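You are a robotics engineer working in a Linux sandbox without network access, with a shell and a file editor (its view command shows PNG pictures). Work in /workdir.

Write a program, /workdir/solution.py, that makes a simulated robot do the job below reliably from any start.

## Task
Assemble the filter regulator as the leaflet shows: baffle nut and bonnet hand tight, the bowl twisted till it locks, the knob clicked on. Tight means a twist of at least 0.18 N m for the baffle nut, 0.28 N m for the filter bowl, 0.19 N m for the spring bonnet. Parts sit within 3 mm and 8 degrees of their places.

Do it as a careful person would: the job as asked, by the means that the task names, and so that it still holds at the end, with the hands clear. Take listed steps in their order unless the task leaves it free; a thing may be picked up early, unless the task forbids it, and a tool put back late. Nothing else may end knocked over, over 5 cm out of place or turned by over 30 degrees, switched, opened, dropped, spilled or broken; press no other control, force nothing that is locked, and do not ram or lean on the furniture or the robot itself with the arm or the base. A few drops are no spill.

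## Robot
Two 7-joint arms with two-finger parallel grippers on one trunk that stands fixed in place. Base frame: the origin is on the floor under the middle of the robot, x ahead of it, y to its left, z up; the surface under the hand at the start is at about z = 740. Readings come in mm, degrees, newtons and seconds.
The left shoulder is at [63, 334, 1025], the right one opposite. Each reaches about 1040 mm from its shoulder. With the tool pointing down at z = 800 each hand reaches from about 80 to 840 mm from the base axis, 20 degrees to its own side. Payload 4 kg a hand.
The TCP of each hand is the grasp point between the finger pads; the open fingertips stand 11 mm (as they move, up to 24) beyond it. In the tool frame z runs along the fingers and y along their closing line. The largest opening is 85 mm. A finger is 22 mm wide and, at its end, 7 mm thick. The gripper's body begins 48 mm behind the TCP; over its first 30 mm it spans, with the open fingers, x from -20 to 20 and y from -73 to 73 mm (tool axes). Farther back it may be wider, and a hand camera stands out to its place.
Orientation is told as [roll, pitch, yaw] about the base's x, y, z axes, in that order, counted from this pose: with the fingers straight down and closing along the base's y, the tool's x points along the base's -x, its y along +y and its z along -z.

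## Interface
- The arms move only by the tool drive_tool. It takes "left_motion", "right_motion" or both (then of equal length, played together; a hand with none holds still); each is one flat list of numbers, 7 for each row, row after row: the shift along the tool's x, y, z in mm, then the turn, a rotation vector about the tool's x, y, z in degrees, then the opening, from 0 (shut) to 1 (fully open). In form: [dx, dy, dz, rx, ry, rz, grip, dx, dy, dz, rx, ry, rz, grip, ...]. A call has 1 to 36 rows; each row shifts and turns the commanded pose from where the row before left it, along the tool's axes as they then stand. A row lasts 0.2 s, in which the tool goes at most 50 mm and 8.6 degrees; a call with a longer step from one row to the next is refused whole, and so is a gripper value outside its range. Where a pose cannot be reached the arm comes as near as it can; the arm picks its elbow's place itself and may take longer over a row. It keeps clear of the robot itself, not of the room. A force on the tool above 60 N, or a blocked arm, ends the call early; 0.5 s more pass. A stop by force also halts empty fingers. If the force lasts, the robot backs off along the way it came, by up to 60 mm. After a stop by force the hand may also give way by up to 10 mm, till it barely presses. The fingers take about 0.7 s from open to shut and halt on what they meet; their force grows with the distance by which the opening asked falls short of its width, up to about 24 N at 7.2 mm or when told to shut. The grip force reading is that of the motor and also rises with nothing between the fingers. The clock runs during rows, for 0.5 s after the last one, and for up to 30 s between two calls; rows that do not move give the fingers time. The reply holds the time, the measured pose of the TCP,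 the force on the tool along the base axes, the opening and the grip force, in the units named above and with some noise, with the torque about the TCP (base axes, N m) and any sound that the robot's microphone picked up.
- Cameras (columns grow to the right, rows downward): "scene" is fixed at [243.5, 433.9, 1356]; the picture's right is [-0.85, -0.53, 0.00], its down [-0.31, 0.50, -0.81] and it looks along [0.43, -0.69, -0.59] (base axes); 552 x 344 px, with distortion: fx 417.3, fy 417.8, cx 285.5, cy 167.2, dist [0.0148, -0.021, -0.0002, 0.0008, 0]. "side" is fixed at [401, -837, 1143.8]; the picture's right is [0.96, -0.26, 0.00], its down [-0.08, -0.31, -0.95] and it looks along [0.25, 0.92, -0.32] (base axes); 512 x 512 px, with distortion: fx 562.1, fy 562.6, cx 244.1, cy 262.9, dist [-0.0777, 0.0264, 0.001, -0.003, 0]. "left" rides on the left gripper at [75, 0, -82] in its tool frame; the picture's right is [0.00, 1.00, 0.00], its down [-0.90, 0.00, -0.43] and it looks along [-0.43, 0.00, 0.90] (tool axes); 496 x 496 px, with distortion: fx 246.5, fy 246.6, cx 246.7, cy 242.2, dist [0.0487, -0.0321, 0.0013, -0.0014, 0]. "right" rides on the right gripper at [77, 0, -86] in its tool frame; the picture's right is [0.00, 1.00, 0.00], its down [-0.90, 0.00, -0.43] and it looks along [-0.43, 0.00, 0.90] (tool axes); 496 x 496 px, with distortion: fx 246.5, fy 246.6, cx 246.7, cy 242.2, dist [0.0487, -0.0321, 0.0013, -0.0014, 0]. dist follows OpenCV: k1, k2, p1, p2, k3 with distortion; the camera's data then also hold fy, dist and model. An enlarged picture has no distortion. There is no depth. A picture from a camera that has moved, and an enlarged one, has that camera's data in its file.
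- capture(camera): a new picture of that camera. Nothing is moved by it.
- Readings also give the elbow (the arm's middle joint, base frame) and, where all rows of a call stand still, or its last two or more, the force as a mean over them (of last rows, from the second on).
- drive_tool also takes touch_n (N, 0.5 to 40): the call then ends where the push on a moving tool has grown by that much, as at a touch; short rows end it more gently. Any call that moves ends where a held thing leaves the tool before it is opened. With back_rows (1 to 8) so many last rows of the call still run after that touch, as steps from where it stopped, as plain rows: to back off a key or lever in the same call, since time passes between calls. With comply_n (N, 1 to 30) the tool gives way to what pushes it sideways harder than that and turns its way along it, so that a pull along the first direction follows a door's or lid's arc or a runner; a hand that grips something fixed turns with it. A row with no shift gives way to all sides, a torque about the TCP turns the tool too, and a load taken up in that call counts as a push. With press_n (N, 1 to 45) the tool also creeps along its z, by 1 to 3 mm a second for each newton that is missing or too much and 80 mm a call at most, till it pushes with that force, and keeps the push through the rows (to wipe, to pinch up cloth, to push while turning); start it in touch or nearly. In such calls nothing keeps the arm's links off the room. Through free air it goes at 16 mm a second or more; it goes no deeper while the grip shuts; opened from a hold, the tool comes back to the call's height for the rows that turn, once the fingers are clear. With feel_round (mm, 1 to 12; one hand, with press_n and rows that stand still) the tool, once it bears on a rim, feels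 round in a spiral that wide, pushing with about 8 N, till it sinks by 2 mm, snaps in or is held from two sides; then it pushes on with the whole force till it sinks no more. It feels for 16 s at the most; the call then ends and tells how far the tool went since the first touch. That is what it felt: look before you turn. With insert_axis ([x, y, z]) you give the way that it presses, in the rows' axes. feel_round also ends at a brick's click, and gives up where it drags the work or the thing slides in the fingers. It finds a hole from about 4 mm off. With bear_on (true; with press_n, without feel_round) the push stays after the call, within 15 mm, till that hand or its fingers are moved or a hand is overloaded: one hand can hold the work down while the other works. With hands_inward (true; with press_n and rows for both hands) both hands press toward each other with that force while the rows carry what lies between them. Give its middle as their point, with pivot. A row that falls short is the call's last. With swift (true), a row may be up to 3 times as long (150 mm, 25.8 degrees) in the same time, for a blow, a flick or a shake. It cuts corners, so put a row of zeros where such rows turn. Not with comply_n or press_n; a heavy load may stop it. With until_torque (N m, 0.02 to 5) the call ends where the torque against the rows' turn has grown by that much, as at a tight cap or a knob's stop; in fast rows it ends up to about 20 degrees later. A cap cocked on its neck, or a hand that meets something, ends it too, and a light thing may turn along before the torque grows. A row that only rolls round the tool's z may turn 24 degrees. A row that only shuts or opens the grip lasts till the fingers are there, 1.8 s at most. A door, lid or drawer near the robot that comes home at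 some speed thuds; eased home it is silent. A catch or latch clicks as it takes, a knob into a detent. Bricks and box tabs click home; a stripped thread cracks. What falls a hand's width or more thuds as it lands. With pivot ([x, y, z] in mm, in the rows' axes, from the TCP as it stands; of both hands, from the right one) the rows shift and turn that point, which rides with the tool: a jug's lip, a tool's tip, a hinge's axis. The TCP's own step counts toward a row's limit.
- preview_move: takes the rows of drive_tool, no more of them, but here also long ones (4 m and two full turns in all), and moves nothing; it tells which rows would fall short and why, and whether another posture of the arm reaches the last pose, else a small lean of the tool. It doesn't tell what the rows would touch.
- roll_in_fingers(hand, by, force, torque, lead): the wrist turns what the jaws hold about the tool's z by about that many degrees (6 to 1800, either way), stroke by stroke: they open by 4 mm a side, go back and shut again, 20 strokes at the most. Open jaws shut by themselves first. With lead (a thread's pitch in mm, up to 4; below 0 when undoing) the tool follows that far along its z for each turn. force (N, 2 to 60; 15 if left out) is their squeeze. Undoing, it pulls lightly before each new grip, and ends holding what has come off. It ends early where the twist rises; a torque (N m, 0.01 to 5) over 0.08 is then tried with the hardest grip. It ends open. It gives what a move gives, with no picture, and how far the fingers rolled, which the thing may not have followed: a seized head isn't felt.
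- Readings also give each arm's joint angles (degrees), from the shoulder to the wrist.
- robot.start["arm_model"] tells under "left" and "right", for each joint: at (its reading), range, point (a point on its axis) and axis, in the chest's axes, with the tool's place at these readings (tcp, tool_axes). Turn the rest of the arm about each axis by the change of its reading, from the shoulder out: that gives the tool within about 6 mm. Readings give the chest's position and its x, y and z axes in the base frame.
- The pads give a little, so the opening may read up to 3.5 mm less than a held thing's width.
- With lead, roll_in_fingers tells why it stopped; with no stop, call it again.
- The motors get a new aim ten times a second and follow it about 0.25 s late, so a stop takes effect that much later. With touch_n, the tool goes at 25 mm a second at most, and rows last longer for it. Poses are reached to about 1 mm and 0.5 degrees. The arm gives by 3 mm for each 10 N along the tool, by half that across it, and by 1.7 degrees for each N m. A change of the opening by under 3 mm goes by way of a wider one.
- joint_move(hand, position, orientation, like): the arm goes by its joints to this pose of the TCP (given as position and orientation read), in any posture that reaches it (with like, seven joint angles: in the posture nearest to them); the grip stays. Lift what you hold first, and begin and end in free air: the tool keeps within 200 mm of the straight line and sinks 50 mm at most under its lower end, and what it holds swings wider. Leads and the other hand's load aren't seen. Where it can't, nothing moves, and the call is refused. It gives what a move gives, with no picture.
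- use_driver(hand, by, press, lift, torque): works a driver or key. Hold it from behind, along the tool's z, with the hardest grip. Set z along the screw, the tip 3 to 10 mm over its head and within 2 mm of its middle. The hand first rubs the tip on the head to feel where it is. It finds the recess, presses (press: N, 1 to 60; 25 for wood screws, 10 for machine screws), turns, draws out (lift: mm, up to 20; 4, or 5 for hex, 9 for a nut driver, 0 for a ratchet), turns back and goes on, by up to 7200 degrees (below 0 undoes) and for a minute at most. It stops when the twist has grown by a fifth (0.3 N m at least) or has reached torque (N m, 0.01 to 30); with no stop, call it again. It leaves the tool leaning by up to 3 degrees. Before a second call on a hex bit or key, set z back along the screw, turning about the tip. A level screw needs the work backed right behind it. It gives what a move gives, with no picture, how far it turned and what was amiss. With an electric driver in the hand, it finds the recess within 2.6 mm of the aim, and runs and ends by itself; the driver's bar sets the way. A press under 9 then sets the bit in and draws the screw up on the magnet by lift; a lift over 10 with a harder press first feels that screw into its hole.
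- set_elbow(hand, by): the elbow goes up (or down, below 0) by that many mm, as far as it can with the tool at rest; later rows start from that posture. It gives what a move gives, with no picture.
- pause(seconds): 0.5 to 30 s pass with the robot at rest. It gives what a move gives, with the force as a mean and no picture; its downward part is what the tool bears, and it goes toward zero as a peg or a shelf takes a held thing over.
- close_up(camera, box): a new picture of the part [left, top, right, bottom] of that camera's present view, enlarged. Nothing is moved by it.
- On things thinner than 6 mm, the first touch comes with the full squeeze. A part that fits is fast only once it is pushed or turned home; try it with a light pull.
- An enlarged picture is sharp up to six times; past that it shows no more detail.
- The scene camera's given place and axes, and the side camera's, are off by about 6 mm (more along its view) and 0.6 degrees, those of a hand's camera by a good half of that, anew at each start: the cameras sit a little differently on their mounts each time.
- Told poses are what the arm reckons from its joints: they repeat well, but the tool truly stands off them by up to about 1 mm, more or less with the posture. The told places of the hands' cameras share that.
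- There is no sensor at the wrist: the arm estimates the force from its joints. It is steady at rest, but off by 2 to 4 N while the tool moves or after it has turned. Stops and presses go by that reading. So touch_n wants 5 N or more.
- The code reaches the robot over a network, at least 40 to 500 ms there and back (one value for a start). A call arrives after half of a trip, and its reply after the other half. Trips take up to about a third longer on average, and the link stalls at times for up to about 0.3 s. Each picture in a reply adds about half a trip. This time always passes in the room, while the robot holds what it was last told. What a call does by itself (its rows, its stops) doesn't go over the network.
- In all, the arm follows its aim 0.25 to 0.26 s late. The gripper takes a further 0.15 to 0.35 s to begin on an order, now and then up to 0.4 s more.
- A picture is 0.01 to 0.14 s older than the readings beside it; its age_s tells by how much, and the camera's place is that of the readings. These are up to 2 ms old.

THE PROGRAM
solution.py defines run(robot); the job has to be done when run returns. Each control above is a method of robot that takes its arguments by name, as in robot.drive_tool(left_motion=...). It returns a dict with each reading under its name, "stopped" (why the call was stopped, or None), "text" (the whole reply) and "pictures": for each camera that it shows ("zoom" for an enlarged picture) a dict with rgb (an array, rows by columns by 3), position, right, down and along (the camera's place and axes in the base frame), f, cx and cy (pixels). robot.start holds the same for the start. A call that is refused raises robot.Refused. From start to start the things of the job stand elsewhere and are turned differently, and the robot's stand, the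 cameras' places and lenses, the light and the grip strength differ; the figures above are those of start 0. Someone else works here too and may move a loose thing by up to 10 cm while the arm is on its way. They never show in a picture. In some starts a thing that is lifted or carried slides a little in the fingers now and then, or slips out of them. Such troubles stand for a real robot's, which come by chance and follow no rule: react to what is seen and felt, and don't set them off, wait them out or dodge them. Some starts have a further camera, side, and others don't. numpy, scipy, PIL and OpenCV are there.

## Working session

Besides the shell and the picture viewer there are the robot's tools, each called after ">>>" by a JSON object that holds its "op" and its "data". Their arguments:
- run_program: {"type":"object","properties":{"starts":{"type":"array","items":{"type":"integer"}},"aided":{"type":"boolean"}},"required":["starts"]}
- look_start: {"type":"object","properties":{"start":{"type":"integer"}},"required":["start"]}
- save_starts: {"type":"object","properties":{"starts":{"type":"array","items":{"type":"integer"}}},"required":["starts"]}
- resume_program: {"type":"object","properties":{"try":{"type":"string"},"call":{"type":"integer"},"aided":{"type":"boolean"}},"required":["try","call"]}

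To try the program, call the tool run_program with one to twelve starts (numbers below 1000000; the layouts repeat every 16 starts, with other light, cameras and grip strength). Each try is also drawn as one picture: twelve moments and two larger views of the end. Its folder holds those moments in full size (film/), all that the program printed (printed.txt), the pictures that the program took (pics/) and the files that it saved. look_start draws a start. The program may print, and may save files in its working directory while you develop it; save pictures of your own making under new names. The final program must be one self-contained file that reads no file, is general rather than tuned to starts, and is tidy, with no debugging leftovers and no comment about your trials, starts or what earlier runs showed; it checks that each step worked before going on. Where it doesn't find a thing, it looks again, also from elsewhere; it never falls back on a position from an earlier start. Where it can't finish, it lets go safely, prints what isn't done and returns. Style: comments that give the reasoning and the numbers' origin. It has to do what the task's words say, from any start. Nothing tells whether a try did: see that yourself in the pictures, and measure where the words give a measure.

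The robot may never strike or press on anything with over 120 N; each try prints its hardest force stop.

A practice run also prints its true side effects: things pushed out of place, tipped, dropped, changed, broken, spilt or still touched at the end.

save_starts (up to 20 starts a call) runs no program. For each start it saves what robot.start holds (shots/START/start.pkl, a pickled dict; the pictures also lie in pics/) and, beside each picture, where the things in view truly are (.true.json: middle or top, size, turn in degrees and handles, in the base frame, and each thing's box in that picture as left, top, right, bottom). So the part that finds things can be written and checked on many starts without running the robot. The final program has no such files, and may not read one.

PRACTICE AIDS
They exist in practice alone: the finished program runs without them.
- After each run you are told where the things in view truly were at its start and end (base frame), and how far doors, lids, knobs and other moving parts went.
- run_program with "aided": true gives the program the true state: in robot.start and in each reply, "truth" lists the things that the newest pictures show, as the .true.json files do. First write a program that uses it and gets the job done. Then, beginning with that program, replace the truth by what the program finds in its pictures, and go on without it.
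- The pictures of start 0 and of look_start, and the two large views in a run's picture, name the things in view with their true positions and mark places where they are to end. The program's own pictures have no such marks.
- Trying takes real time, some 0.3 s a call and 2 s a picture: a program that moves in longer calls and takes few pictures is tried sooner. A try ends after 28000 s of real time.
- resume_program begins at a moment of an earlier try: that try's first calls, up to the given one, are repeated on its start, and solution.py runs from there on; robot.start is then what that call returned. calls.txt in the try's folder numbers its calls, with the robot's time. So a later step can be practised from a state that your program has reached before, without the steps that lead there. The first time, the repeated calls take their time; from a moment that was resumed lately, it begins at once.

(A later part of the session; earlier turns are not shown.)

View /workdir/start0/pics/000_scene.png

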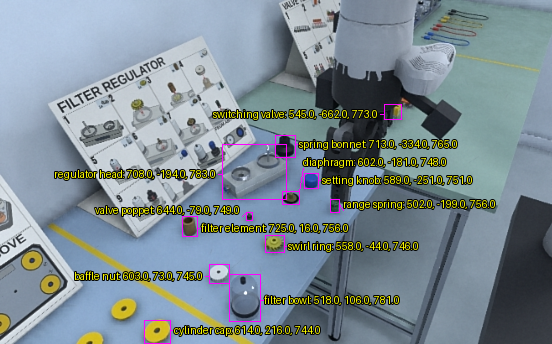

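>>> {"op": "run_program", "data": {"starts": [132,133,134,135,136,137,138,139,140,141,142,143]}}

```text
start 132: the program ran to its end; ended at 1099 s after 583 calls; force stops 0; side effects: none; picture: runs/037_start132/film.png
truly, at the start (base frame, mm): regulator head middle [694.0, -67.0, 783.0], turned 19.0 degrees; swirl ring middle [662.0, 34.0, 746.0], turned 80.0 degrees; filter element middle [593.0, 38.0, 756.0], turned 142.0 degrees; valve poppet middle [759.0, 62.0, 749.0], turned -177.0 degrees; diaphragm middle [668.0, -251.0, 748.0], turned -140.0 degrees; range spring middle [580.0, 103.0, 756.0], turned 164.0 degrees; baffle nut middle [561.0, 153.0, 745.0], turned -180.0 degrees; filter bowl middle [678.0, 139.0, 781.0], turned 3.0 degrees; spring bonnet middle [570.0, -171.0, 765.0], turned -88.0 degrees; setting knob middle [734.0, -159.0, 751.0], turned 94.0 degrees; switching valve middle [595.0, -548.0, 773.0], turned -90.0 degrees; coil spring middle [588.0, 300.0, 747.0], turned 120.0 degrees; cylinder cap middle [664.0, 266.0, 744.0], turned -55.0 degrees; coil spring middle [592.0, 350.0, 747.0], turned 50.0 degrees; switching valve middle [683.0, -548.0, 773.0], turned -90.0 degrees; switching valve middle [595.0, -612.0, 773.0], turned -90.0 degrees
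truly, at the end (base frame, mm): regulator head middle [570.0, -30.0, 783.0], turned 89.0 degrees; swirl ring middle [570.0, -70.0, 782.0], turned 77.0 degrees; filter element middle [570.0, -70.0, 801.0], turned 141.0 degrees; diaphragm middle [570.0, 10.0, 784.0], turned 180.0 degrees; range spring middle [570.0, 10.0, 796.0], turned -156.0 degrees; baffle nut middle [570.0, -70.0, 822.0], turned 170.0 degrees; filter bowl middle [570.0, -70.0, 817.0], turned -87.0 degrees; spring bonnet middle [571.0, 10.0, 802.0], turned 96.0 degrees; setting knob middle [571.0, 10.0, 827.0], turned 94.0 degrees; coil spring middle [588.0, 400.0, 747.0], turned -20.0 degrees; coil spring middle [592.0, 450.0, 747.0], turned -90.0 degrees; coil spring middle [592.0, 350.0, 747.0], turned 50.0 degrees; thin piston middle [592.0, 510.0, 750.0], turned -90.0 degrees; switching valve middle [595.0, -548.0, 773.0], turned -90.0 degrees; coil spring middle [588.0, 300.0, 747.0], turned 120.0 degrees; switching valve middle [595.0, -612.0, 773.0], turned -90.0 degrees
The baffle nut is tight: 0.40 N m measured, 0.18 asked.
The filter bowl is tight: 0.65 N m measured, 0.28 asked.
The spring bonnet is tight: 0.34 N m measured, 0.19 asked.
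The filter regulator is assembled.

start 133: the program ran to its end; ended at 1272 s after 688 calls; force stops 0; side effects: none; picture: runs/037_start133/film.png
truly, at the start (base frame, mm): regulator head middle [657.0, 8.0, 783.0], turned -87.0 degrees; swirl ring middle [609.0, 138.0, 746.0], turned 47.0 degrees; filter element middle [622.0, 254.0, 756.0], turned -154.0 degrees; valve poppet middle [759.0, 91.0, 749.0], turned 70.0 degrees; diaphragm middle [547.0, 43.0, 748.0], turned -104.0 degrees; range spring middle [514.0, -133.0, 756.0], turned -36.0 degrees; baffle nut middle [725.0, 265.0, 745.0], turned -46.0 degrees; filter bowl middle [531.0, 174.0, 781.0], turned -157.0 degrees; spring bonnet middle [665.0, -175.0, 765.0], turned 7.0 degrees; setting knob middle [538.0, -25.0, 751.0], turned -17.0 degrees; switching valve middle [545.0, -448.0, 773.0], turned -90.0 degrees; switching valve middle [633.0, -448.0, 773.0], turned -90.0 degrees; switching valve middle [545.0, -512.0, 773.0], turned -90.0 degrees; coil spring middle [538.0, 400.0, 747.0], turned 120.0 degrees; cylinder cap middle [614.0, 366.0, 744.0], turned -55.0 degrees; switching valve middle [633.0, -512.0, 773.0], turned -90.0 degrees
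truly, at the end (base frame, mm): regulator head middle [654.0, 9.0, 783.0], turned -87.0 degrees; swirl ring middle [651.0, 50.0, 782.0], turned 35.0 degrees; filter element middle [651.0, 48.0, 801.0], turned -153.0 degrees; valve poppet middle [655.0, -30.0, 767.0], turned 41.0 degrees; diaphragm middle [656.0, -30.0, 784.0], turned -134.0 degrees; range spring middle [656.0, -30.0, 796.0], turned -61.0 degrees; baffle nut middle [651.0, 49.0, 822.0], turned -59.0 degrees; filter bowl middle [651.0, 49.0, 817.0], turned 113.0 degrees; spring bonnet middle [656.0, -31.0, 802.0], turned -123.0 degrees; setting knob middle [656.0, -31.0, 827.0], turned -17.0 degrees; switching valve middle [545.0, -448.0, 773.0], turned -90.0 degrees; coil spring middle [538.0, 400.0, 747.0], turned 120.0 degrees; coil spring middle [542.0, 450.0, 747.0], turned 50.0 degrees; switching valve middle [545.0, -512.0, 773.0], turned -90.0 degrees; coil spring middle [538.0, 500.0, 747.0], turned -20.0 degrees; coil spring middle [542.0, 550.0, 747.0], turned -90.0 degrees
Looking again: the baffle nut slipped out of the fingers.
Looking again: the baffle nut does not show in its place on the head.
The baffle nut is tight: 0.43 N m measured, 0.18 asked.
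The filter bowl is tight: 0.50 N m measured, 0.28 asked.
Looking again: the spring bonnet slipped out of the fingers.
Looking again: the spring bonnet does not show in its place on the head.
The spring bonnet is tight: 0.32 N m measured, 0.19 asked.
The filter regulator is assembled.

start 134: the program ran to its end; ended at 1099 s after 579 calls; force stops 0; side effects: none; picture: runs/037_start134/film.png
truly, at the start (base frame, mm): regulator head middle [699.0, -22.0, 783.0], turned 74.0 degrees; swirl ring middle [513.0, 72.0, 746.0], turned -125.0 degrees; filter element middle [682.0, -206.0, 756.0], turned -5.0 degrees; valve poppet middle [764.0, -183.0, 749.0], turned -142.0 degrees; diaphragm middle [589.0, 25.0, 748.0], turned 172.0 degrees; range spring middle [561.0, -40.0, 756.0], turned -17.0 degrees; baffle nut middle [707.0, 152.0, 745.0], turned -163.0 degrees; filter bowl middle [555.0, 222.0, 781.0], turned 51.0 degrees; spring bonnet middle [493.0, -100.0, 765.0], turned 104.0 degrees; setting knob middle [604.0, -225.0, 751.0], turned 114.0 degrees; coil spring middle [538.0, 350.0, 747.0], turned 120.0 degrees; cylinder cap middle [614.0, 316.0, 744.0], turned -55.0 degrees; coil spring middle [542.0, 400.0, 747.0], turned 50.0 degrees; cylinder cap middle [610.0, 388.0, 744.0], turned -90.0 degrees; coil spring middle [538.0, 450.0, 747.0], turned -20.0 degrees; cylinder cap middle [692.0, 316.0, 744.0], turned 15.0 degrees
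truly, at the end (base frame, mm): regulator head middle [648.0, -31.0, 783.0], turned -90.0 degrees; swirl ring middle [649.0, 9.0, 782.0], turned -125.0 degrees; filter element middle [649.0, 10.0, 801.0], turned -9.0 degrees; valve poppet middle [647.0, -71.0, 767.0], turned 177.0 degrees; diaphragm middle [648.0, -70.0, 784.0], turned -178.0 degrees; range spring middle [647.0, -71.0, 796.0], turned -57.0 degrees; baffle nut middle [648.0, 9.0, 822.0], turned 176.0 degrees; filter bowl middle [648.0, 9.0, 817.0], turned -39.0 degrees; spring bonnet middle [648.0, -71.0, 802.0], turned -76.0 degrees; setting knob middle [648.0, -71.0, 827.0], turned 114.0 degrees; coil spring middle [538.0, 450.0, 747.0], turned -20.0 degrees; coil spring middle [542.0, 400.0, 747.0], turned 50.0 degrees; switching valve middle [545.0, -498.0, 773.0], turned -90.0 degrees; coil spring middle [538.0, 350.0, 747.0], turned 120.0 degrees; coil spring middle [542.0, 500.0, 747.0], turned -90.0 degrees; switching valve middle [545.0, -562.0, 773.0], turned -90.0 degrees
Looking again: the filter element does not show where the fingers should hold it.
The baffle nut is tight: 0.35 N m measured, 0.18 asked.
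The filter bowl is tight: 0.56 N m measured, 0.28 asked.
The spring bonnet is tight: 0.34 N m measured, 0.19 asked.
The filter regulator is assembled.

start 135: the program ran to its end; ended at 1129 s after 584 calls; force stops 0; side effects: none; picture: runs/037_start135/film.png
truly, at the start (base frame, mm): regulator head middle [722.0, -91.0, 783.0], turned 73.0 degrees; swirl ring middle [608.0, -279.0, 746.0], turned 86.0 degrees; filter element middle [661.0, 136.0, 756.0], turned 122.0 degrees; valve poppet middle [754.0, 29.0, 749.0], turned -89.0 degrees; diaphragm middle [576.0, 161.0, 748.0], turned -11.0 degrees; range spring middle [763.0, 71.0, 756.0], turned -36.0 degrees; baffle nut middle [687.0, 50.0, 745.0], turned -144.0 degrees; filter bowl middle [572.0, -23.0, 781.0], turned -46.0 degrees; spring bonnet middle [463.0, -149.0, 765.0], turned -61.0 degrees; setting knob middle [666.0, -260.0, 751.0], turned 29.0 degrees; coil spring middle [538.0, 300.0, 747.0], turned 120.0 degrees; coil spring middle [542.0, 350.0, 747.0], turned 50.0 degrees; cylinder cap middle [614.0, 266.0, 744.0], turned -55.0 degrees; coil spring middle [538.0, 400.0, 747.0], turned -20.0 degrees; cylinder cap middle [610.0, 338.0, 744.0], turned -90.0 degrees; cylinder cap middle [692.0, 266.0, 744.0], turned 15.0 degrees
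truly, at the end (base frame, mm): regulator head middle [612.0, -1.0, 783.0], turned 89.0 degrees; swirl ring middle [612.0, -41.0, 782.0], turned 84.0 degrees; filter element middle [611.0, -41.0, 801.0], turned 120.0 degrees; valve poppet middle [613.0, 39.0, 767.0], turned -42.0 degrees; diaphragm middle [612.0, 39.0, 784.0], turned 28.0 degrees; range spring middle [613.0, 39.0, 796.0], turned 4.0 degrees; baffle nut middle [611.0, -41.0, 822.0], turned -174.0 degrees; filter bowl middle [611.0, -41.0, 817.0], turned -136.0 degrees; spring bonnet middle [612.0, 39.0, 802.0], turned 119.0 degrees; setting knob middle [612.0, 39.0, 827.0], turned 29.0 degrees; coil spring middle [538.0, 400.0, 747.0], turned -20.0 degrees; coil spring middle [542.0, 450.0, 747.0], turned -90.0 degrees; coil spring middle [542.0, 350.0, 747.0], turned 50.0 degrees; thin piston middle [542.0, 510.0, 750.0], turned -90.0 degrees; switching valve middle [545.0, -548.0, 773.0], turned -90.0 degrees; coil spring middle [538.0, 300.0, 747.0], turned 120.0 degrees
The baffle nut is tight: 0.30 N m measured, 0.18 asked.
The filter bowl is tight: 0.84 N m measured, 0.28 asked.
The spring bonnet is tight: 0.36 N m measured, 0.19 asked.
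The filter regulator is assembled.

start 136: the program ran to its end; ended at 1074 s after 575 calls; force stops 0; side effects: none; picture: runs/037_start136/film.png
truly, at the start (base frame, mm): regulator head middle [691.0, 89.0, 783.0], turned -162.0 degrees; swirl ring middle [749.0, 193.0, 746.0], turned -111.0 degrees; filter element middle [566.0, -34.0, 756.0], turned 8.0 degrees; valve poppet middle [555.0, 74.0, 749.0], turned 64.0 degrees; diaphragm middle [625.0, -25.0, 748.0], turned 177.0 degrees; range spring middle [552.0, 157.0, 756.0], turned -57.0 degrees; baffle nut middle [727.0, 252.0, 745.0], turned 94.0 degrees; filter bowl middle [632.0, 242.0, 781.0], turned -170.0 degrees; spring bonnet middle [589.0, -226.0, 765.0], turned 75.0 degrees; setting knob middle [727.0, -173.0, 751.0], turned 49.0 degrees; coil spring middle [588.0, 350.0, 747.0], turned 120.0 degrees; coil spring middle [592.0, 400.0, 747.0], turned 50.0 degrees; cylinder cap middle [664.0, 316.0, 744.0], turned -55.0 degrees; coil spring middle [588.0, 450.0, 747.0], turned -20.0 degrees; cylinder cap middle [660.0, 388.0, 744.0], turned -90.0 degrees; coil spring middle [592.0, 500.0, 747.0], turned -90.0 degrees
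truly, at the end (base frame, mm): regulator head middle [619.0, 100.0, 783.0], turned -100.0 degrees; swirl ring middle [627.0, 139.0, 782.0], turned -108.0 degrees; filter element middle [626.0, 139.0, 801.0], turned 8.0 degrees; valve poppet middle [612.0, 61.0, 767.0], turned 103.0 degrees; diaphragm middle [613.0, 61.0, 784.0], turned 126.0 degrees; range spring middle [613.0, 60.0, 796.0], turned -48.0 degrees; baffle nut middle [626.0, 140.0, 822.0], turned 72.0 degrees; filter bowl middle [626.0, 140.0, 817.0], turned 99.0 degrees; spring bonnet middle [612.0, 61.0, 802.0], turned -105.0 degrees; setting knob middle [612.0, 61.0, 827.0], turned 49.0 degrees; coil spring middle [588.0, 450.0, 747.0], turned -20.0 degrees; coil spring middle [592.0, 400.0, 747.0], turned 50.0 degrees; switching valve middle [595.0, -498.0, 773.0], turned -90.0 degrees; coil spring middle [588.0, 350.0, 747.0], turned 120.0 degrees; coil spring middle [592.0, 500.0, 747.0], turned -90.0 degrees; switching valve middle [595.0, -562.0, 773.0], turned -90.0 degrees
The baffle nut is tight: 0.48 N m measured, 0.18 asked.
The filter bowl is tight: 0.64 N m measured, 0.28 asked.
The spring bonnet is tight: 0.33 N m measured, 0.19 asked.
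The filter regulator is assembled.

start 137: the program ran to its end; ended at 1217 s after 536 calls; force stops 0; side effects: none; picture: runs/037_start137/film.png
truly, at the start (base frame, mm): regulator head middle [729.0, -105.0, 783.0], turned -101.0 degrees; swirl ring middle [623.0, -151.0, 746.0], turned 37.0 degrees; filter element middle [574.0, -86.0, 756.0], turned 123.0 degrees; valve poppet middle [602.0, 106.0, 749.0], turned 146.0 degrees; diaphragm middle [548.0, -9.0, 748.0], turned 147.0 degrees; range spring middle [686.0, 55.0, 756.0], turned -129.0 degrees; baffle nut middle [550.0, 68.0, 745.0], turned 72.0 degrees; filter bowl middle [532.0, -186.0, 781.0], turned -19.0 degrees; spring bonnet middle [568.0, -323.0, 765.0], turned 96.0 degrees; setting knob middle [691.0, -279.0, 751.0], turned -131.0 degrees; coil spring middle [538.0, 250.0, 747.0], turned 120.0 degrees; cylinder cap middle [614.0, 216.0, 744.0], turned -55.0 degrees; coil spring middle [542.0, 300.0, 747.0], turned 50.0 degrees; cylinder cap middle [610.0, 288.0, 744.0], turned -90.0 degrees; cylinder cap middle [692.0, 216.0, 744.0], turned 15.0 degrees; coil spring middle [538.0, 350.0, 747.0], turned -20.0 degrees
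truly, at the end (base frame, mm): regulator head middle [639.0, 1.0, 783.0], turned 109.0 degrees; swirl ring middle [652.0, -37.0, 782.0], turned 35.0 degrees; filter element middle [652.0, -37.0, 801.0], turned 122.0 degrees; valve poppet middle [625.0, 39.0, 767.0], turned 53.0 degrees; diaphragm middle [625.0, 38.0, 784.0], turned 127.0 degrees; range spring middle [625.0, 38.0, 796.0], turned -159.0 degrees; baffle nut middle [652.0, -37.0, 822.0], turned 33.0 degrees; filter bowl middle [652.0, -37.0, 817.0], turned -109.0 degrees; spring bonnet middle [626.0, 39.0, 802.0], turned -84.0 degrees; setting knob middle [626.0, 39.0, 827.0], turned -131.0 degrees; coil spring middle [542.0, 400.0, 747.0], turned -90.0 degrees; thin piston middle [542.0, 460.0, 750.0], turned -90.0 degrees; coil spring middle [538.0, 350.0, 747.0], turned -20.0 degrees; coil spring middle [542.0, 300.0, 747.0], turned 50.0 degrees; switching valve middle [545.0, -598.0, 773.0], turned -90.0 degrees; coil spring middle [538.0, 250.0, 747.0], turned 120.0 degrees
Looking again: the baffle nut is not where it was.
The baffle nut is tight: 0.27 N m measured, 0.18 asked.
The filter bowl is tight: 0.90 N m measured, 0.28 asked.
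The spring bonnet is tight: 0.45 N m measured, 0.19 asked.
The filter regulator is assembled.

start 138: the program ran to its end; ended at 1286 s after 571 calls; force stops 0; side effects: none; picture: runs/037_start138/film.png
truly, at the start (base frame, mm): regulator head middle [729.0, 34.0, 783.0], turned -79.0 degrees; swirl ring middle [638.0, 288.0, 746.0], turned -13.0 degrees; filter element middle [572.0, 100.0, 756.0], turned -159.0 degrees; valve poppet middle [629.0, 131.0, 749.0], turned 124.0 degrees; diaphragm middle [615.0, -48.0, 748.0], turned -52.0 degrees; range spring middle [675.0, -211.0, 756.0], turned 24.0 degrees; baffle nut middle [511.0, 71.0, 745.0], turned 134.0 degrees; filter bowl middle [710.0, 231.0, 781.0], turned -75.0 degrees; spring bonnet middle [695.0, -145.0, 765.0], turned -90.0 degrees; setting knob middle [544.0, -75.0, 751.0], turned 63.0 degrees; coil spring middle [538.0, 400.0, 747.0], turned 120.0 degrees; cylinder cap middle [614.0, 366.0, 744.0], turned -55.0 degrees; coil spring middle [542.0, 450.0, 747.0], turned 50.0 degrees; cylinder cap middle [610.0, 438.0, 744.0], turned -90.0 degrees; cylinder cap middle [692.0, 366.0, 744.0], turned 15.0 degrees; switching valve middle [545.0, -448.0, 773.0], turned -90.0 degrees
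truly, at the end (base frame, mm): regulator head middle [500.0, 59.0, 783.0], turned -90.0 degrees; swirl ring middle [501.0, 98.0, 782.0], turned -13.0 degrees; filter element middle [500.0, 98.0, 801.0], turned -159.0 degrees; valve poppet middle [500.0, 19.0, 767.0], turned -164.0 degrees; diaphragm middle [500.0, 19.0, 784.0], turned -90.0 degrees; range spring middle [500.0, 19.0, 796.0], turned -16.0 degrees; baffle nut middle [501.0, 99.0, 822.0], turned 115.0 degrees; filter bowl middle [501.0, 99.0, 817.0], turned -165.0 degrees; spring bonnet middle [500.0, 19.0, 802.0], turned 90.0 degrees; setting knob middle [500.0, 19.0, 827.0], turned 63.0 degrees; switching valve middle [545.0, -448.0, 773.0], turned -90.0 degrees; coil spring middle [538.0, 400.0, 747.0], turned 120.0 degrees; coil spring middle [542.0, 450.0, 747.0], turned 50.0 degrees; switching valve middle [545.0, -512.0, 773.0], turned -90.0 degrees; coil spring middle [538.0, 500.0, 747.0], turned -20.0 degrees; coil spring middle [542.0, 550.0, 747.0], turned -90.0 degrees
The baffle nut is tight: 0.36 N m measured, 0.18 asked.
The filter bowl is tight: 0.67 N m measured, 0.28 asked.
The spring bonnet is tight: 0.31 N m measured, 0.19 asked.
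The filter regulator is assembled.

start 139: the program ran to its end; ended at 1270 s after 603 calls; force stops 0; side effects: none; picture: runs/037_start139/film.png
truly, at the start (base frame, mm): regulator head middle [707.0, 32.0, 783.0], turned -119.0 degrees; swirl ring middle [738.0, 179.0, 746.0], turned 73.0 degrees; filter element middle [567.0, 227.0, 756.0], turned -153.0 degrees; valve poppet middle [758.0, -109.0, 749.0], turned -143.0 degrees; diaphragm middle [558.0, 7.0, 748.0], turned -156.0 degrees; range spring middle [569.0, 75.0, 756.0], turned -155.0 degrees; baffle nut middle [655.0, 210.0, 745.0], turned 54.0 degrees; filter bowl middle [590.0, -157.0, 781.0], turned -58.0 degrees; spring bonnet middle [631.0, -246.0, 765.0], turned 130.0 degrees; setting knob middle [741.0, -164.0, 751.0], turned 77.0 degrees; coil spring middle [588.0, 350.0, 747.0], turned 120.0 degrees; cylinder cap middle [664.0, 316.0, 744.0], turned -55.0 degrees; coil spring middle [592.0, 400.0, 747.0], turned 50.0 degrees; seal plate middle [570.0, -656.0, 752.0], turned -90.0 degrees; seal plate middle [570.0, -718.0, 752.0], turned -90.0 degrees; cylinder cap middle [660.0, 388.0, 744.0], turned -90.0 degrees
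truly, at the end (base frame, mm): regulator head middle [651.0, 22.0, 783.0], turned -90.0 degrees; swirl ring middle [651.0, 61.0, 782.0], turned 71.0 degrees; filter element middle [651.0, 62.0, 801.0], turned -153.0 degrees; valve poppet middle [651.0, -19.0, 767.0], turned 176.0 degrees; diaphragm middle [651.0, -19.0, 784.0], turned -118.0 degrees; range spring middle [651.0, -18.0, 796.0], turned -115.0 degrees; baffle nut middle [651.0, 62.0, 822.0], turned 31.0 degrees; filter bowl middle [651.0, 62.0, 817.0], turned -149.0 degrees; spring bonnet middle [651.0, -18.0, 802.0], turned -51.0 degrees; setting knob middle [651.0, -18.0, 827.0], turned 77.0 degrees; coil spring middle [588.0, 450.0, 747.0], turned -20.0 degrees; coil spring middle [592.0, 400.0, 747.0], turned 50.0 degrees; switching valve middle [595.0, -498.0, 773.0], turned -90.0 degrees; coil spring middle [588.0, 350.0, 747.0], turned 120.0 degrees; coil spring middle [592.0, 500.0, 747.0], turned -90.0 degrees; switching valve middle [595.0, -562.0, 773.0], turned -90.0 degrees
The baffle nut is tight: 0.38 N m measured, 0.18 asked.
The filter bowl is tight: 0.56 N m measured, 0.28 asked.
The spring bonnet is tight: 0.39 N m measured, 0.19 asked.
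The filter regulator is assembled.

start 140: the program ran to its end; ended at 1101 s after 552 calls; force stops 0; side effects: none; picture: runs/037_start140/film.png
truly, at the start (base frame, mm): regulator head middle [709.0, -73.0, 783.0], turned 5.0 degrees; swirl ring middle [580.0, 83.0, 746.0], turned 32.0 degrees; filter element middle [678.0, 166.0, 756.0], turned -171.0 degrees; valve poppet middle [654.0, 70.0, 749.0], turned -30.0 degrees; diaphragm middle [799.0, -163.0, 748.0], turned -94.0 degrees; range spring middle [632.0, -276.0, 756.0], turned -168.0 degrees; baffle nut middle [734.0, 188.0, 745.0], turned -145.0 degrees; filter bowl middle [546.0, -135.0, 781.0], turned 70.0 degrees; spring bonnet middle [693.0, -171.0, 765.0], turned -25.0 degrees; setting knob middle [737.0, 104.0, 751.0], turned -69.0 degrees; coil spring middle [588.0, 300.0, 747.0], turned 120.0 degrees; coil spring middle [592.0, 350.0, 747.0], turned 50.0 degrees; cylinder cap middle [664.0, 266.0, 744.0], turned -55.0 degrees; cylinder cap middle [660.0, 338.0, 744.0], turned -90.0 degrees; coil spring middle [588.0, 400.0, 747.0], turned -20.0 degrees; cylinder cap middle [742.0, 266.0, 744.0], turned 15.0 degrees
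truly, at the end (base frame, mm): regulator head middle [581.0, -38.0, 783.0], turned 119.0 degrees; swirl ring middle [601.0, -73.0, 782.0], turned -3.0 degrees; filter element middle [600.0, -73.0, 801.0], turned -173.0 degrees; valve poppet middle [563.0, -3.0, 767.0], turned -46.0 degrees; diaphragm middle [562.0, -3.0, 784.0], turned -105.0 degrees; range spring middle [562.0, -3.0, 796.0], turned -179.0 degrees; baffle nut middle [600.0, -74.0, 822.0], turned -171.0 degrees; filter bowl middle [600.0, -74.0, 817.0], turned -21.0 degrees; spring bonnet middle [562.0, -3.0, 802.0], turned 155.0 degrees; setting knob middle [562.0, -3.0, 827.0], turned -69.0 degrees; coil spring middle [588.0, 400.0, 747.0], turned -20.0 degrees; coil spring middle [592.0, 450.0, 747.0], turned -90.0 degrees; coil spring middle [592.0, 350.0, 747.0], turned 50.0 degrees; thin piston middle [592.0, 510.0, 750.0], turned -90.0 degrees; switching valve middle [595.0, -548.0, 773.0], turned -90.0 degrees; coil spring middle [588.0, 300.0, 747.0], turned 120.0 degrees
The baffle nut is tight: 0.48 N m measured, 0.18 asked.
The filter bowl is tight: 0.87 N m measured, 0.28 asked.
The spring bonnet is tight: 0.42 N m measured, 0.19 asked.
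The filter regulator is assembled.

start 141: the program ran to its end; ended at 1098 s after 590 calls; force stops 0; side effects: none; picture: runs/037_start141/film.png
truly, at the start (base frame, mm): regulator head middle [719.0, -16.0, 783.0], turned 9.0 degrees; swirl ring middle [714.0, 93.0, 746.0], turned 122.0 degrees; filter element middle [699.0, 299.0, 756.0], turned -54.0 degrees; valve poppet middle [558.0, 281.0, 749.0], turned 153.0 degrees; diaphragm middle [582.0, -125.0, 748.0], turned -82.0 degrees; range spring middle [599.0, 72.0, 756.0], turned 162.0 degrees; baffle nut middle [685.0, 237.0, 745.0], turned 70.0 degrees; filter bowl middle [764.0, 190.0, 781.0], turned -52.0 degrees; spring bonnet middle [755.0, -162.0, 765.0], turned 164.0 degrees; setting knob middle [602.0, 124.0, 751.0], turned -12.0 degrees; coil spring middle [588.0, 400.0, 747.0], turned 120.0 degrees; switching valve middle [595.0, -448.0, 773.0], turned -90.0 degrees; cylinder cap middle [664.0, 366.0, 744.0], turned -55.0 degrees; coil spring middle [592.0, 450.0, 747.0], turned 50.0 degrees; cylinder cap middle [660.0, 438.0, 744.0], turned -90.0 degrees; coil spring middle [588.0, 500.0, 747.0], turned -20.0 degrees
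truly, at the end (base frame, mm): regulator head middle [651.0, 19.0, 783.0], turned 70.0 degrees; swirl ring middle [638.0, -18.0, 782.0], turned 108.0 degrees; filter element middle [638.0, -19.0, 801.0], turned -45.0 degrees; valve poppet middle [666.0, 57.0, 767.0], turned 157.0 degrees; diaphragm middle [665.0, 57.0, 784.0], turned -61.0 degrees; range spring middle [666.0, 57.0, 796.0], turned -178.0 degrees; baffle nut middle [638.0, -18.0, 822.0], turned 46.0 degrees; filter bowl middle [638.0, -18.0, 817.0], turned -143.0 degrees; spring bonnet middle [665.0, 57.0, 802.0], turned -15.0 degrees; setting knob middle [665.0, 57.0, 827.0], turned -12.0 degrees; switching valve middle [595.0, -448.0, 773.0], turned -90.0 degrees; coil spring middle [588.0, 400.0, 747.0], turned 120.0 degrees; coil spring middle [592.0, 450.0, 747.0], turned 50.0 degrees; switching valve middle [595.0, -512.0, 773.0], turned -90.0 degrees; coil spring middle [588.0, 500.0, 747.0], turned -20.0 degrees; coil spring middle [592.0, 550.0, 747.0], turned -90.0 degrees
Looking again: the filter element is not where it was.
The baffle nut is tight: 0.43 N m measured, 0.18 asked.
The filter bowl is tight: 0.77 N m measured, 0.28 asked.
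The spring bonnet is tight: 0.35 N m measured, 0.19 asked.
The filter regulator is assembled.

start 142: the program ran to its end; ended at 1086 s after 512 calls; force stops 0; side effects: none; picture: runs/037_start142/film.png
truly, at the start (base frame, mm): regulator head middle [680.0, 19.0, 783.0], turned -91.0 degrees; swirl ring middle [521.0, 95.0, 746.0], turned 40.0 degrees; filter element middle [602.0, 58.0, 756.0], turned 108.0 degrees; valve poppet middle [659.0, -141.0, 749.0], turned -152.0 degrees; diaphragm middle [539.0, -238.0, 748.0], turned -13.0 degrees; range spring middle [506.0, 3.0, 756.0], turned -117.0 degrees; baffle nut middle [582.0, -57.0, 745.0], turned 165.0 degrees; filter bowl middle [599.0, 118.0, 781.0], turned 88.0 degrees; spring bonnet middle [687.0, -219.0, 765.0], turned -176.0 degrees; setting knob middle [518.0, -97.0, 751.0], turned 98.0 degrees; switching valve middle [545.0, -498.0, 773.0], turned -90.0 degrees; switching valve middle [633.0, -498.0, 773.0], turned -90.0 degrees; switching valve middle [545.0, -562.0, 773.0], turned -90.0 degrees; coil spring middle [538.0, 350.0, 747.0], turned 120.0 degrees; switching valve middle [633.0, -562.0, 773.0], turned -90.0 degrees; cylinder cap middle [614.0, 316.0, 744.0], turned -55.0 degrees
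truly, at the end (base frame, mm): regulator head middle [679.0, 12.0, 783.0], turned -98.0 degrees; swirl ring middle [685.0, 52.0, 782.0], turned 38.0 degrees; filter element middle [685.0, 52.0, 801.0], turned 110.0 degrees; valve poppet middle [674.0, -28.0, 767.0], turned 171.0 degrees; diaphragm middle [674.0, -28.0, 784.0], turned -53.0 degrees; range spring middle [673.0, -28.0, 796.0], turned -157.0 degrees; baffle nut middle [685.0, 52.0, 822.0], turned 145.0 degrees; filter bowl middle [685.0, 52.0, 817.0], turned -2.0 degrees; spring bonnet middle [674.0, -27.0, 802.0], turned 8.0 degrees; setting knob middle [674.0, -27.0, 827.0], turned 98.0 degrees; coil spring middle [538.0, 450.0, 747.0], turned -20.0 degrees; coil spring middle [542.0, 400.0, 747.0], turned 50.0 degrees; switching valve middle [545.0, -498.0, 773.0], turned -90.0 degrees; coil spring middle [538.0, 350.0, 747.0], turned 120.0 degrees; coil spring middle [542.0, 500.0, 747.0], turned -90.0 degrees; switching valve middle [545.0, -562.0, 773.0], turned -90.0 degrees
The baffle nut is tight: 0.48 N m measured, 0.18 asked.
The filter bowl is tight: 0.89 N m measured, 0.28 asked.
The spring bonnet is tight: 0.43 N m measured, 0.19 asked.
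The filter regulator is assembled.

start 143: the program ran to its end; ended at 1235 s after 573 calls; force stops 0; side effects: none; picture: runs/037_start143/film.png
truly, at the start (base frame, mm): regulator head middle [723.0, -138.0, 783.0], turned -89.0 degrees; swirl ring middle [606.0, -287.0, 746.0], turned -4.0 degrees; filter element middle [594.0, 141.0, 756.0], turned -117.0 degrees; valve poppet middle [628.0, -161.0, 749.0], turned -74.0 degrees; diaphragm middle [596.0, -225.0, 748.0], turned -103.0 degrees; range spring middle [652.0, -7.0, 756.0], turned 75.0 degrees; baffle nut middle [584.0, 53.0, 745.0], turned 96.0 degrees; filter bowl middle [655.0, 67.0, 781.0], turned 34.0 degrees; spring bonnet middle [720.0, -304.0, 765.0], turned 11.0 degrees; setting knob middle [786.0, -88.0, 751.0], turned -88.0 degrees; coil spring middle [588.0, 250.0, 747.0], turned 120.0 degrees; cylinder cap middle [664.0, 216.0, 744.0], turned -55.0 degrees; coil spring middle [592.0, 300.0, 747.0], turned 50.0 degrees; cylinder cap middle [660.0, 288.0, 744.0], turned -90.0 degrees; coil spring middle [588.0, 350.0, 747.0], turned -20.0 degrees; cylinder cap middle [742.0, 216.0, 744.0], turned 15.0 degrees
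truly, at the end (base frame, mm): regulator head middle [550.0, -78.0, 783.0], turned -91.0 degrees; swirl ring middle [550.0, -37.0, 782.0], turned -1.0 degrees; filter element middle [550.0, -38.0, 801.0], turned -118.0 degrees; valve poppet middle [550.0, -118.0, 767.0], turned -113.0 degrees; diaphragm middle [550.0, -117.0, 784.0], turned -143.0 degrees; range spring middle [550.0, -118.0, 796.0], turned 46.0 degrees; baffle nut middle [550.0, -38.0, 822.0], turned 68.0 degrees; filter bowl middle [550.0, -38.0, 817.0], turned -57.0 degrees; spring bonnet middle [549.0, -118.0, 802.0], turned -165.0 degrees; setting knob middle [549.0, -118.0, 827.0], turned -88.0 degrees; coil spring middle [592.0, 400.0, 747.0], turned -90.0 degrees; thin piston middle [592.0, 460.0, 750.0], turned -90.0 degrees; coil spring middle [588.0, 350.0, 747.0], turned -20.0 degrees; coil spring middle [592.0, 300.0, 747.0], turned 50.0 degrees; coil spring middle [588.0, 250.0, 747.0], turned 120.0 degrees; switching valve middle [595.0, -598.0, 773.0], turned -90.0 degrees
The baffle nut is tight: 0.46 N m measured, 0.18 asked.
The filter bowl is tight: 0.51 N m measured, 0.28 asked.
The spring bonnet is tight: 0.30 N m measured, 0.19 asked.
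The filter regulator is assembled.
```

```bash
cd /workdir; python3 dev/sm.py runs/037_start13[2345] runs/037_start137 runs/037_start138 runs/037_start143 | cut -c1-330 | grep -v "set on \(swirl\|range\|setting\|diaph\)"
```

```text
== runs/037_start132

2 shift filter element left lean 0
34 shift head right lean 0
102 set on filter element left H[-0.2,-0.1,0.0].7 H[0.0,-0.0,0.0].71 FOOT 44.83 I[0.0,-0.25,45.65]
136 set on baffle nut left H[-0.3,-0.1,-0.0].51 FOOT 82.77 I[0.0,-0.01,82.81] I[-0.01,0.11,82.94] R540 R540 R540 R366s .4 .26 .46 .26 .37 .32 .33 .33 .22 .18 .37 .32 .33 .3 .31 -.01 -.04 I[-0.0,0.08,76.99]
250 set on filter bowl left H[0.6,-0.4,0.0].56 H[-0.0,-0.0,0.0].51 FOOT 37.31 I[-0.0,0.01,38.29] I[-0.0,0.03,38.26] .65 .71 I[-0.0,0.03,37.84]
334 shift valve poppet left lean 15
356 set on valve poppet left H[0.1,0.1,0.0].63 H[-0.1,-0.0,0.0].64 FOOT 28.6 I[-0.01,0.01,17.73]
441 set on spring bonnet right H[0.4,-0.0,0.0].54 H[0.0,-0.0,0.0].54 FOOT 41.41 I[-0.0,0.1,41.09] I[0.0,-0.03,41.04] R540 R163s .22 .29 .34 .29 .36 .32 .27 .16 .11 .2 .13 .16 .2 .19 .17 .22 I[0.0,-0.02,36.02]
539 shift setting knob right lean 8
== runs/037_start133

2 shift spring bonnet right lean 0
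76 set on filter element left H[0.1,-0.0,0.0].61 H[-0.0,0.0,0.0].63 FOOT 44.84 I[0.01,-0.62,44.53]
110 set on baffle nut left
129 !!  the baffle nut slipped out of the fingers I[0.0,-0.04,77.12]
144 !!  the baffle nut does not show in its place on the head
149 set on baffle nut left H[0.3,0.1,-0.0].38 FOOT 82.87 I[0.02,-0.03,82.66] I[-0.0,-0.04,82.73] R540 R540 R540 R377s .02 .24 .37 .36 .49 .35 .43 .34 .24 .17 .34 .28 .27 .14 .09 -.01 .2 I[-0.0,-0.04,76.68]
263 set on filter bowl left H[0.4,-0.1,0.0].54 H[0.0,0.0,0.0].52 FOOT 37.19 I[0.0,-0.07,38.27] I[-0.0,-0.07,38.21] .35 .29 .29 .29 .29 .31 .21 .31 .18 .36 .23 .23 .21 .17 .2 .14 .37 .4 .33 .36 .3 .51 .4 .5 .36 .41 .25 .21 .39 .28 .18 .33 I[-0.0,-0.07,37.23]
392 shift valve poppet left lean 15
414 set on valve poppet right H[0.4,-0.3,0.0].65 H[-0.0,0.0,0.0].68 FOOT 28.81 I[0.04,0.07,16.48]
499 set on spring bonnet right
513 !!  the spring bonnet slipped out of the fingers I[-0.01,0.24,42.09]
523 !!  the spring bonnet does not show in its place on the head
528 set on spring bonnet right H[0.5,-0.6,0.0].59 H[-0.0,-0.0,0.0].6 FOOT 41.1 I[-0.32,-0.39,40.36] I[-0.0,0.01,40.9] R540 R247s .05 .15 .31 .22 .21 .16 .12 .09 .1 .18 .13 .04 .16 .18 .28 .16 R238s .22 .29 .19 .28 .33 .32 .31 .24 .05 .1 .27 .28 .22 .16 .2 .16 I[0.0,-0.01,35.88]
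== runs/037_start134

2 shift head right lean -8
77 set on filter element right
97 !!  the filter element does not show where the fingers should hold it
119 set on filter element right H[0.4,-0.4,-0.0].6 H[-0.0,-0.0,-0.0].64 FOOT 44.82 I[0.69,0.83,44.71]
153 set on baffle nut left H[-0.5,-0.1,-0.0].46 FOOT 82.86 I[-0.0,-0.08,82.7] I[-0.0,-0.08,82.63] R540 R540 R540 R349s .18 .19 .17 .19 .17 -.04 .15 .19 .3 .43 .51 I[-0.0,-0.05,76.65]
261 set on filter bowl left H[0.2,-0.3,0.0].61 H[0.0,0.0,0.0].54 FOOT 36.9 I[-0.0,-0.06,37.75] I[-0.0,-0.06,37.76] .32 .47 .42 .5 .53 .56 .77 I[-0.0,-0.09,37.26]
350 shift valve poppet right lean 8
372 set on valve poppet right H[0.3,-0.2,0.0].62 H[-0.0,0.1,0.0].63 FOOT 28.81 I[-0.05,-0.07,17.38]
456 set on spring bonnet right H[-0.1,-0.1,0.0].52 H[0.0,-0.0,0.0].55 FOOT 41.2 I[0.0,-0.01,40.04] I[0.0,0.0,40.17] R540 R151s .24 .16 .32 .34 .24 .39 .3 .27 .11 .29 .28 .23 .05 .11 .28 .25 I[0.0,-0.02,36.01]
== runs/037_start135

2 shift filter bowl right lean 0
34 shift head right lean -8
102 set on filter element left H[0.1,-0.1,0.0].62 H[-0.0,0.1,0.0].63 FOOT 44.94 I[-0.0,0.06,45.44]
136 set on baffle nut left HSLID(0.43)[0.0,-0.2,1.5].48 FOOT 82.56 I[-0.0,0.17,82.55] I[-0.0,-0.05,82.63] R540 R540 R540 R357s .18 .08 .12 .23 -.06 -.12 .23 .37 .62 .34 .38 .55 .42 .66 I[-0.0,-0.04,76.65]
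247 set on filter bowl right H[0.5,0.1,0.0].61 H[0.0,0.0,0.0].55 FOOT 44.78 FEEL275 FOOT 36.98 I[-0.0,-0.06,38.18] I[-0.0,-0.06,38.18] .92 .84 I[-0.0,-0.08,37.16]
335 shift valve poppet left lean 15
357 set on valve poppet left H[0.0,0.0,0.0].58 H[-0.1,-0.0,-0.0].61 FOOT 28.8 I[-0.08,0.09,19.05]
415 shift range spring left lean 15
461 set on spring bonnet right HSLID(0.45)[-0.0,0.2,1.4].5 H[-0.0,-0.0,0.0].5 FOOT 40.84 I[-0.0,-0.02,40.11] I[-0.0,-0.06,40.27] R540 R153s .43 .33 .28 .19 .28 .27 .25 .33 .23 .27 .37 .36 .34 .14 .17 .25 I[0.0,0.02,36.03]
== runs/037_start137

2 shift head right lean -8
77 set on filter element right H[0.2,0.0,-0.0].59 H[-0.1,-0.0,-0.0].6 FOOT 44.91 I[0.0,0.08,45.59]
111 set on baffle nut right
124 !!  the baffle nut is not where it was
128 shift baffle nut left lean 0
152 set on baffle nut right H[0.1,0.1,-0.0].32 FOOT 82.89 I[-0.03,-0.03,82.59] I[-0.0,-0.03,82.72] R540 R540 R540 R368s .43 .43 .5 .67 I[-0.0,-0.02,76.59]
254 set on filter bowl right H[0.3,0.2,0.0].48 H[-0.0,0.1,0.0].49 FOOT 37.19 I[-0.0,-0.04,38.18] I[-0.0,-0.03,38.19] .9 1.07 I[-0.0,-0.03,37.82]
339 set on valve poppet left H[-0.5,0.1,-0.0].65 H[-0.1,0.0,0.0].63 FOOT 29.1 I[0.01,0.04,17.6]
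423 set on spring bonnet right H[-0.0,0.2,0.0].5 H[0.0,0.1,0.0].52 FOOT 40.88 I[-0.0,-0.16,41.11] I[-0.0,0.06,41.23] R540 R153s .2 .34 .27 .51 .45 I[-0.0,0.03,36.01]
== runs/037_start138

2 shift baffle nut left lean 0
34 shift head left lean -15 gap 2.52
103 set on filter element left H[-0.1,-0.1,0.0].7 H[-0.0,0.0,0.0].73 FOOT 44.94 I[-0.0,-0.26,45.12]
137 set on baffle nut left H[-0.4,0.0,-0.0].41 FOOT 82.87 I[0.0,0.01,82.97] I[0.0,0.06,82.95] R540 R540 R540 R353s .24 .22 .05 .14 .19 .43 .51 I[0.0,0.05,76.92]
241 set on filter bowl left H[0.3,-0.2,-0.0].57 H[-0.0,-0.0,-0.0].53 FOOT 37.18 I[0.0,0.02,38.33] I[0.0,0.01,38.29] .86 .9 I[0.0,0.01,37.85]
325 set on valve poppet left H[-0.2,0.0,0.0].6 H[0.1,-0.1,-0.0].54 FOOT 29.71 I[-0.21,0.26,18.06]
409 set on spring bonnet right HSLID(0.43)[0.1,0.1,2.7].48 H[0.3,-0.0,-0.0].5 FOOT 41.53 I[0.0,-0.01,40.91] I[-0.0,0.0,40.87] R540 R176s .32 .32 .19 .22 .23 -.0 .21 .25 .21 .3 .37 .27 .22 .11 .46 .32 .23 R2s .42 .16 .03 .45 .18 .27 .15 .16 .36 .29 .34 .56 .27 .25 .17 .39 .21 .15 I[0.0,-0.04,36.06]
== runs/037_start143

2 shift head right lean 0
76 set on filter element left H[0.1,-0.0,0.0].66 H[0.0,-0.1,0.0].68 FOOT 44.74 I[-0.0,0.13,45.14]
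110 set on baffle nut left H[0.1,0.0,-0.0].47 FOOT 82.68 I[0.0,-0.03,82.66] I[0.0,-0.02,82.85] R540 R540 R540 R369s .1 .17 -.14 .06 .22 .21 .35 .35 .41 .41 .46 .52 I[0.0,-0.03,76.74]
219 set on filter bowl left H[0.4,-0.0,0.0].55 H[-0.0,-0.0,0.0].52 FOOT 37.09 I[-0.0,0.01,38.3] I[-0.0,0.01,38.27] .33 .25 .37 .39 .41 .38 .49 .39 .33 .56 .64 I[0.0,-0.01,37.19]
312 set on valve poppet right H[0.3,-0.3,0.0].61 H[-0.1,-0.0,0.0].63 FOOT 29.41 I[-0.15,-0.17,18.74]
396 set on spring bonnet right HSLID(0.44)[0.0,-0.0,2.6].53 H[0.1,-0.0,-0.0].5 FOOT 41.85 I[0.0,0.14,40.73] I[0.0,0.13,40.82] R540 R172s .2 .08 .29 .21 .13 .22 .24 .17 .31 .22 .1 .14 .14 .15 .19 .15 R273s .11 .13 .23 .19 .22 .32 .29 .16 .34 .3 .24 .14 .15 .3 .27 .19 I[-0.0,0.02,35.86]
529 shift setting knob right lean 15
```

View /workdir/runs/037_start132/film.png

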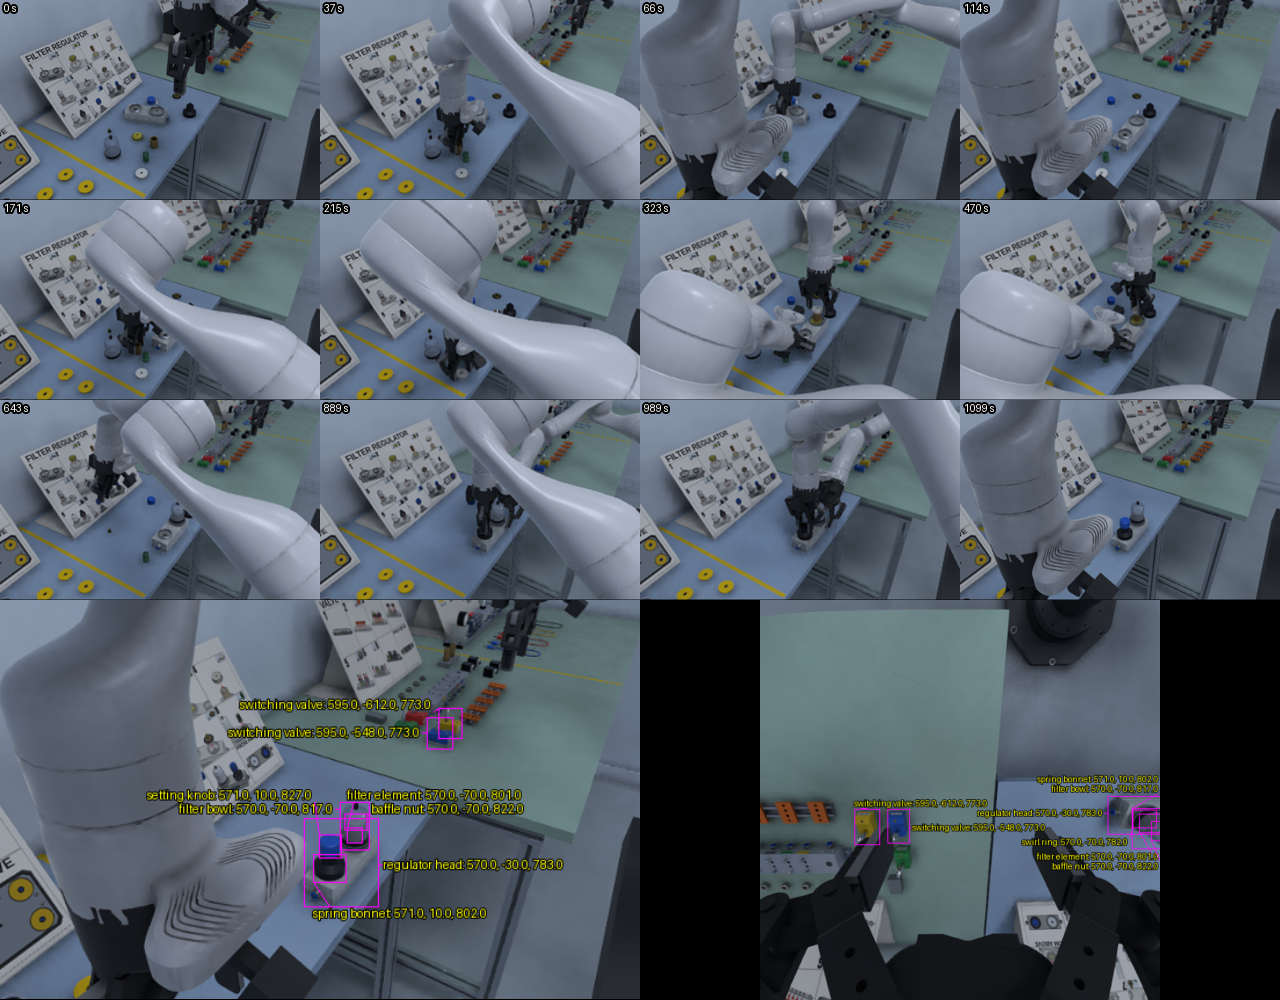

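```bash
cd /workdir; ls; ls src dev runs | head -100; wc -l src/*.py; cat build.sh
```

```text
build.sh
dev
lg.sh
mont.py
pics
runs
shots
solution.py
src
start0
dev:
base.py
c1.py
c2.py
c3.py
c4.py
c5.py
devtools.py
e1.py
ed.py
hand.py
hough.py
i1.py
lib.py
off.py
p1.py
run.py
s1.py
s2.py
shapes.py
sm.py
sol015.py
src_020
src_030
src_034
src_036
t1.py
t2.py
t3.py
t4.py
t5.py
vision.py

runs:
020_start10
020_start11
020_start12
020_start13
020_start14
020_start15
020_start16
020_start4
020_start6
020_start7
020_start8
020_start9
021_start14
022_start14
023_start15
024_start3
025_start14
026_start14
027_start14
028_start14
029_start14
030_start14
031_start100
031_start101
031_start102
031_start103
031_start104
031_start105
031_start106
031_start14
031_start15
031_start16
031_start4
031_start7
032_start103
033_start103
034_start112
034_start113
034_start114
034_start115
034_start117
034_start118
034_start121
034_start123
034_start124
034_start125
034_start126
034_start127
036_start112
036_start113
036_start114
036_start115
036_start124
036_start125
036_start127
036_start128
036_start129
036_start130
036_start131
036_start905
037_start132
037_start133
037_start134
037_start135
037_start136
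037_start137
  180 src/1_geometry.py
  190 src/2_vision.py
  141 src/3_parts.py
  268 src/4_hand.py
  180 src/5_bench.py
  159 src/6_plan.py
  449 src/7_job.py
 1567 total
#!/bin/bash
# ./build.sh [extra.py]  -> dev build ;  ./build.sh final -> the tidy program
cd /workdir
if [ "$1" = final ]; then cat src/*.py | grep -v '# DEV$' > solution.py
else cat src/*.py dev/devtools.py "$@" > solution.py; fi
```

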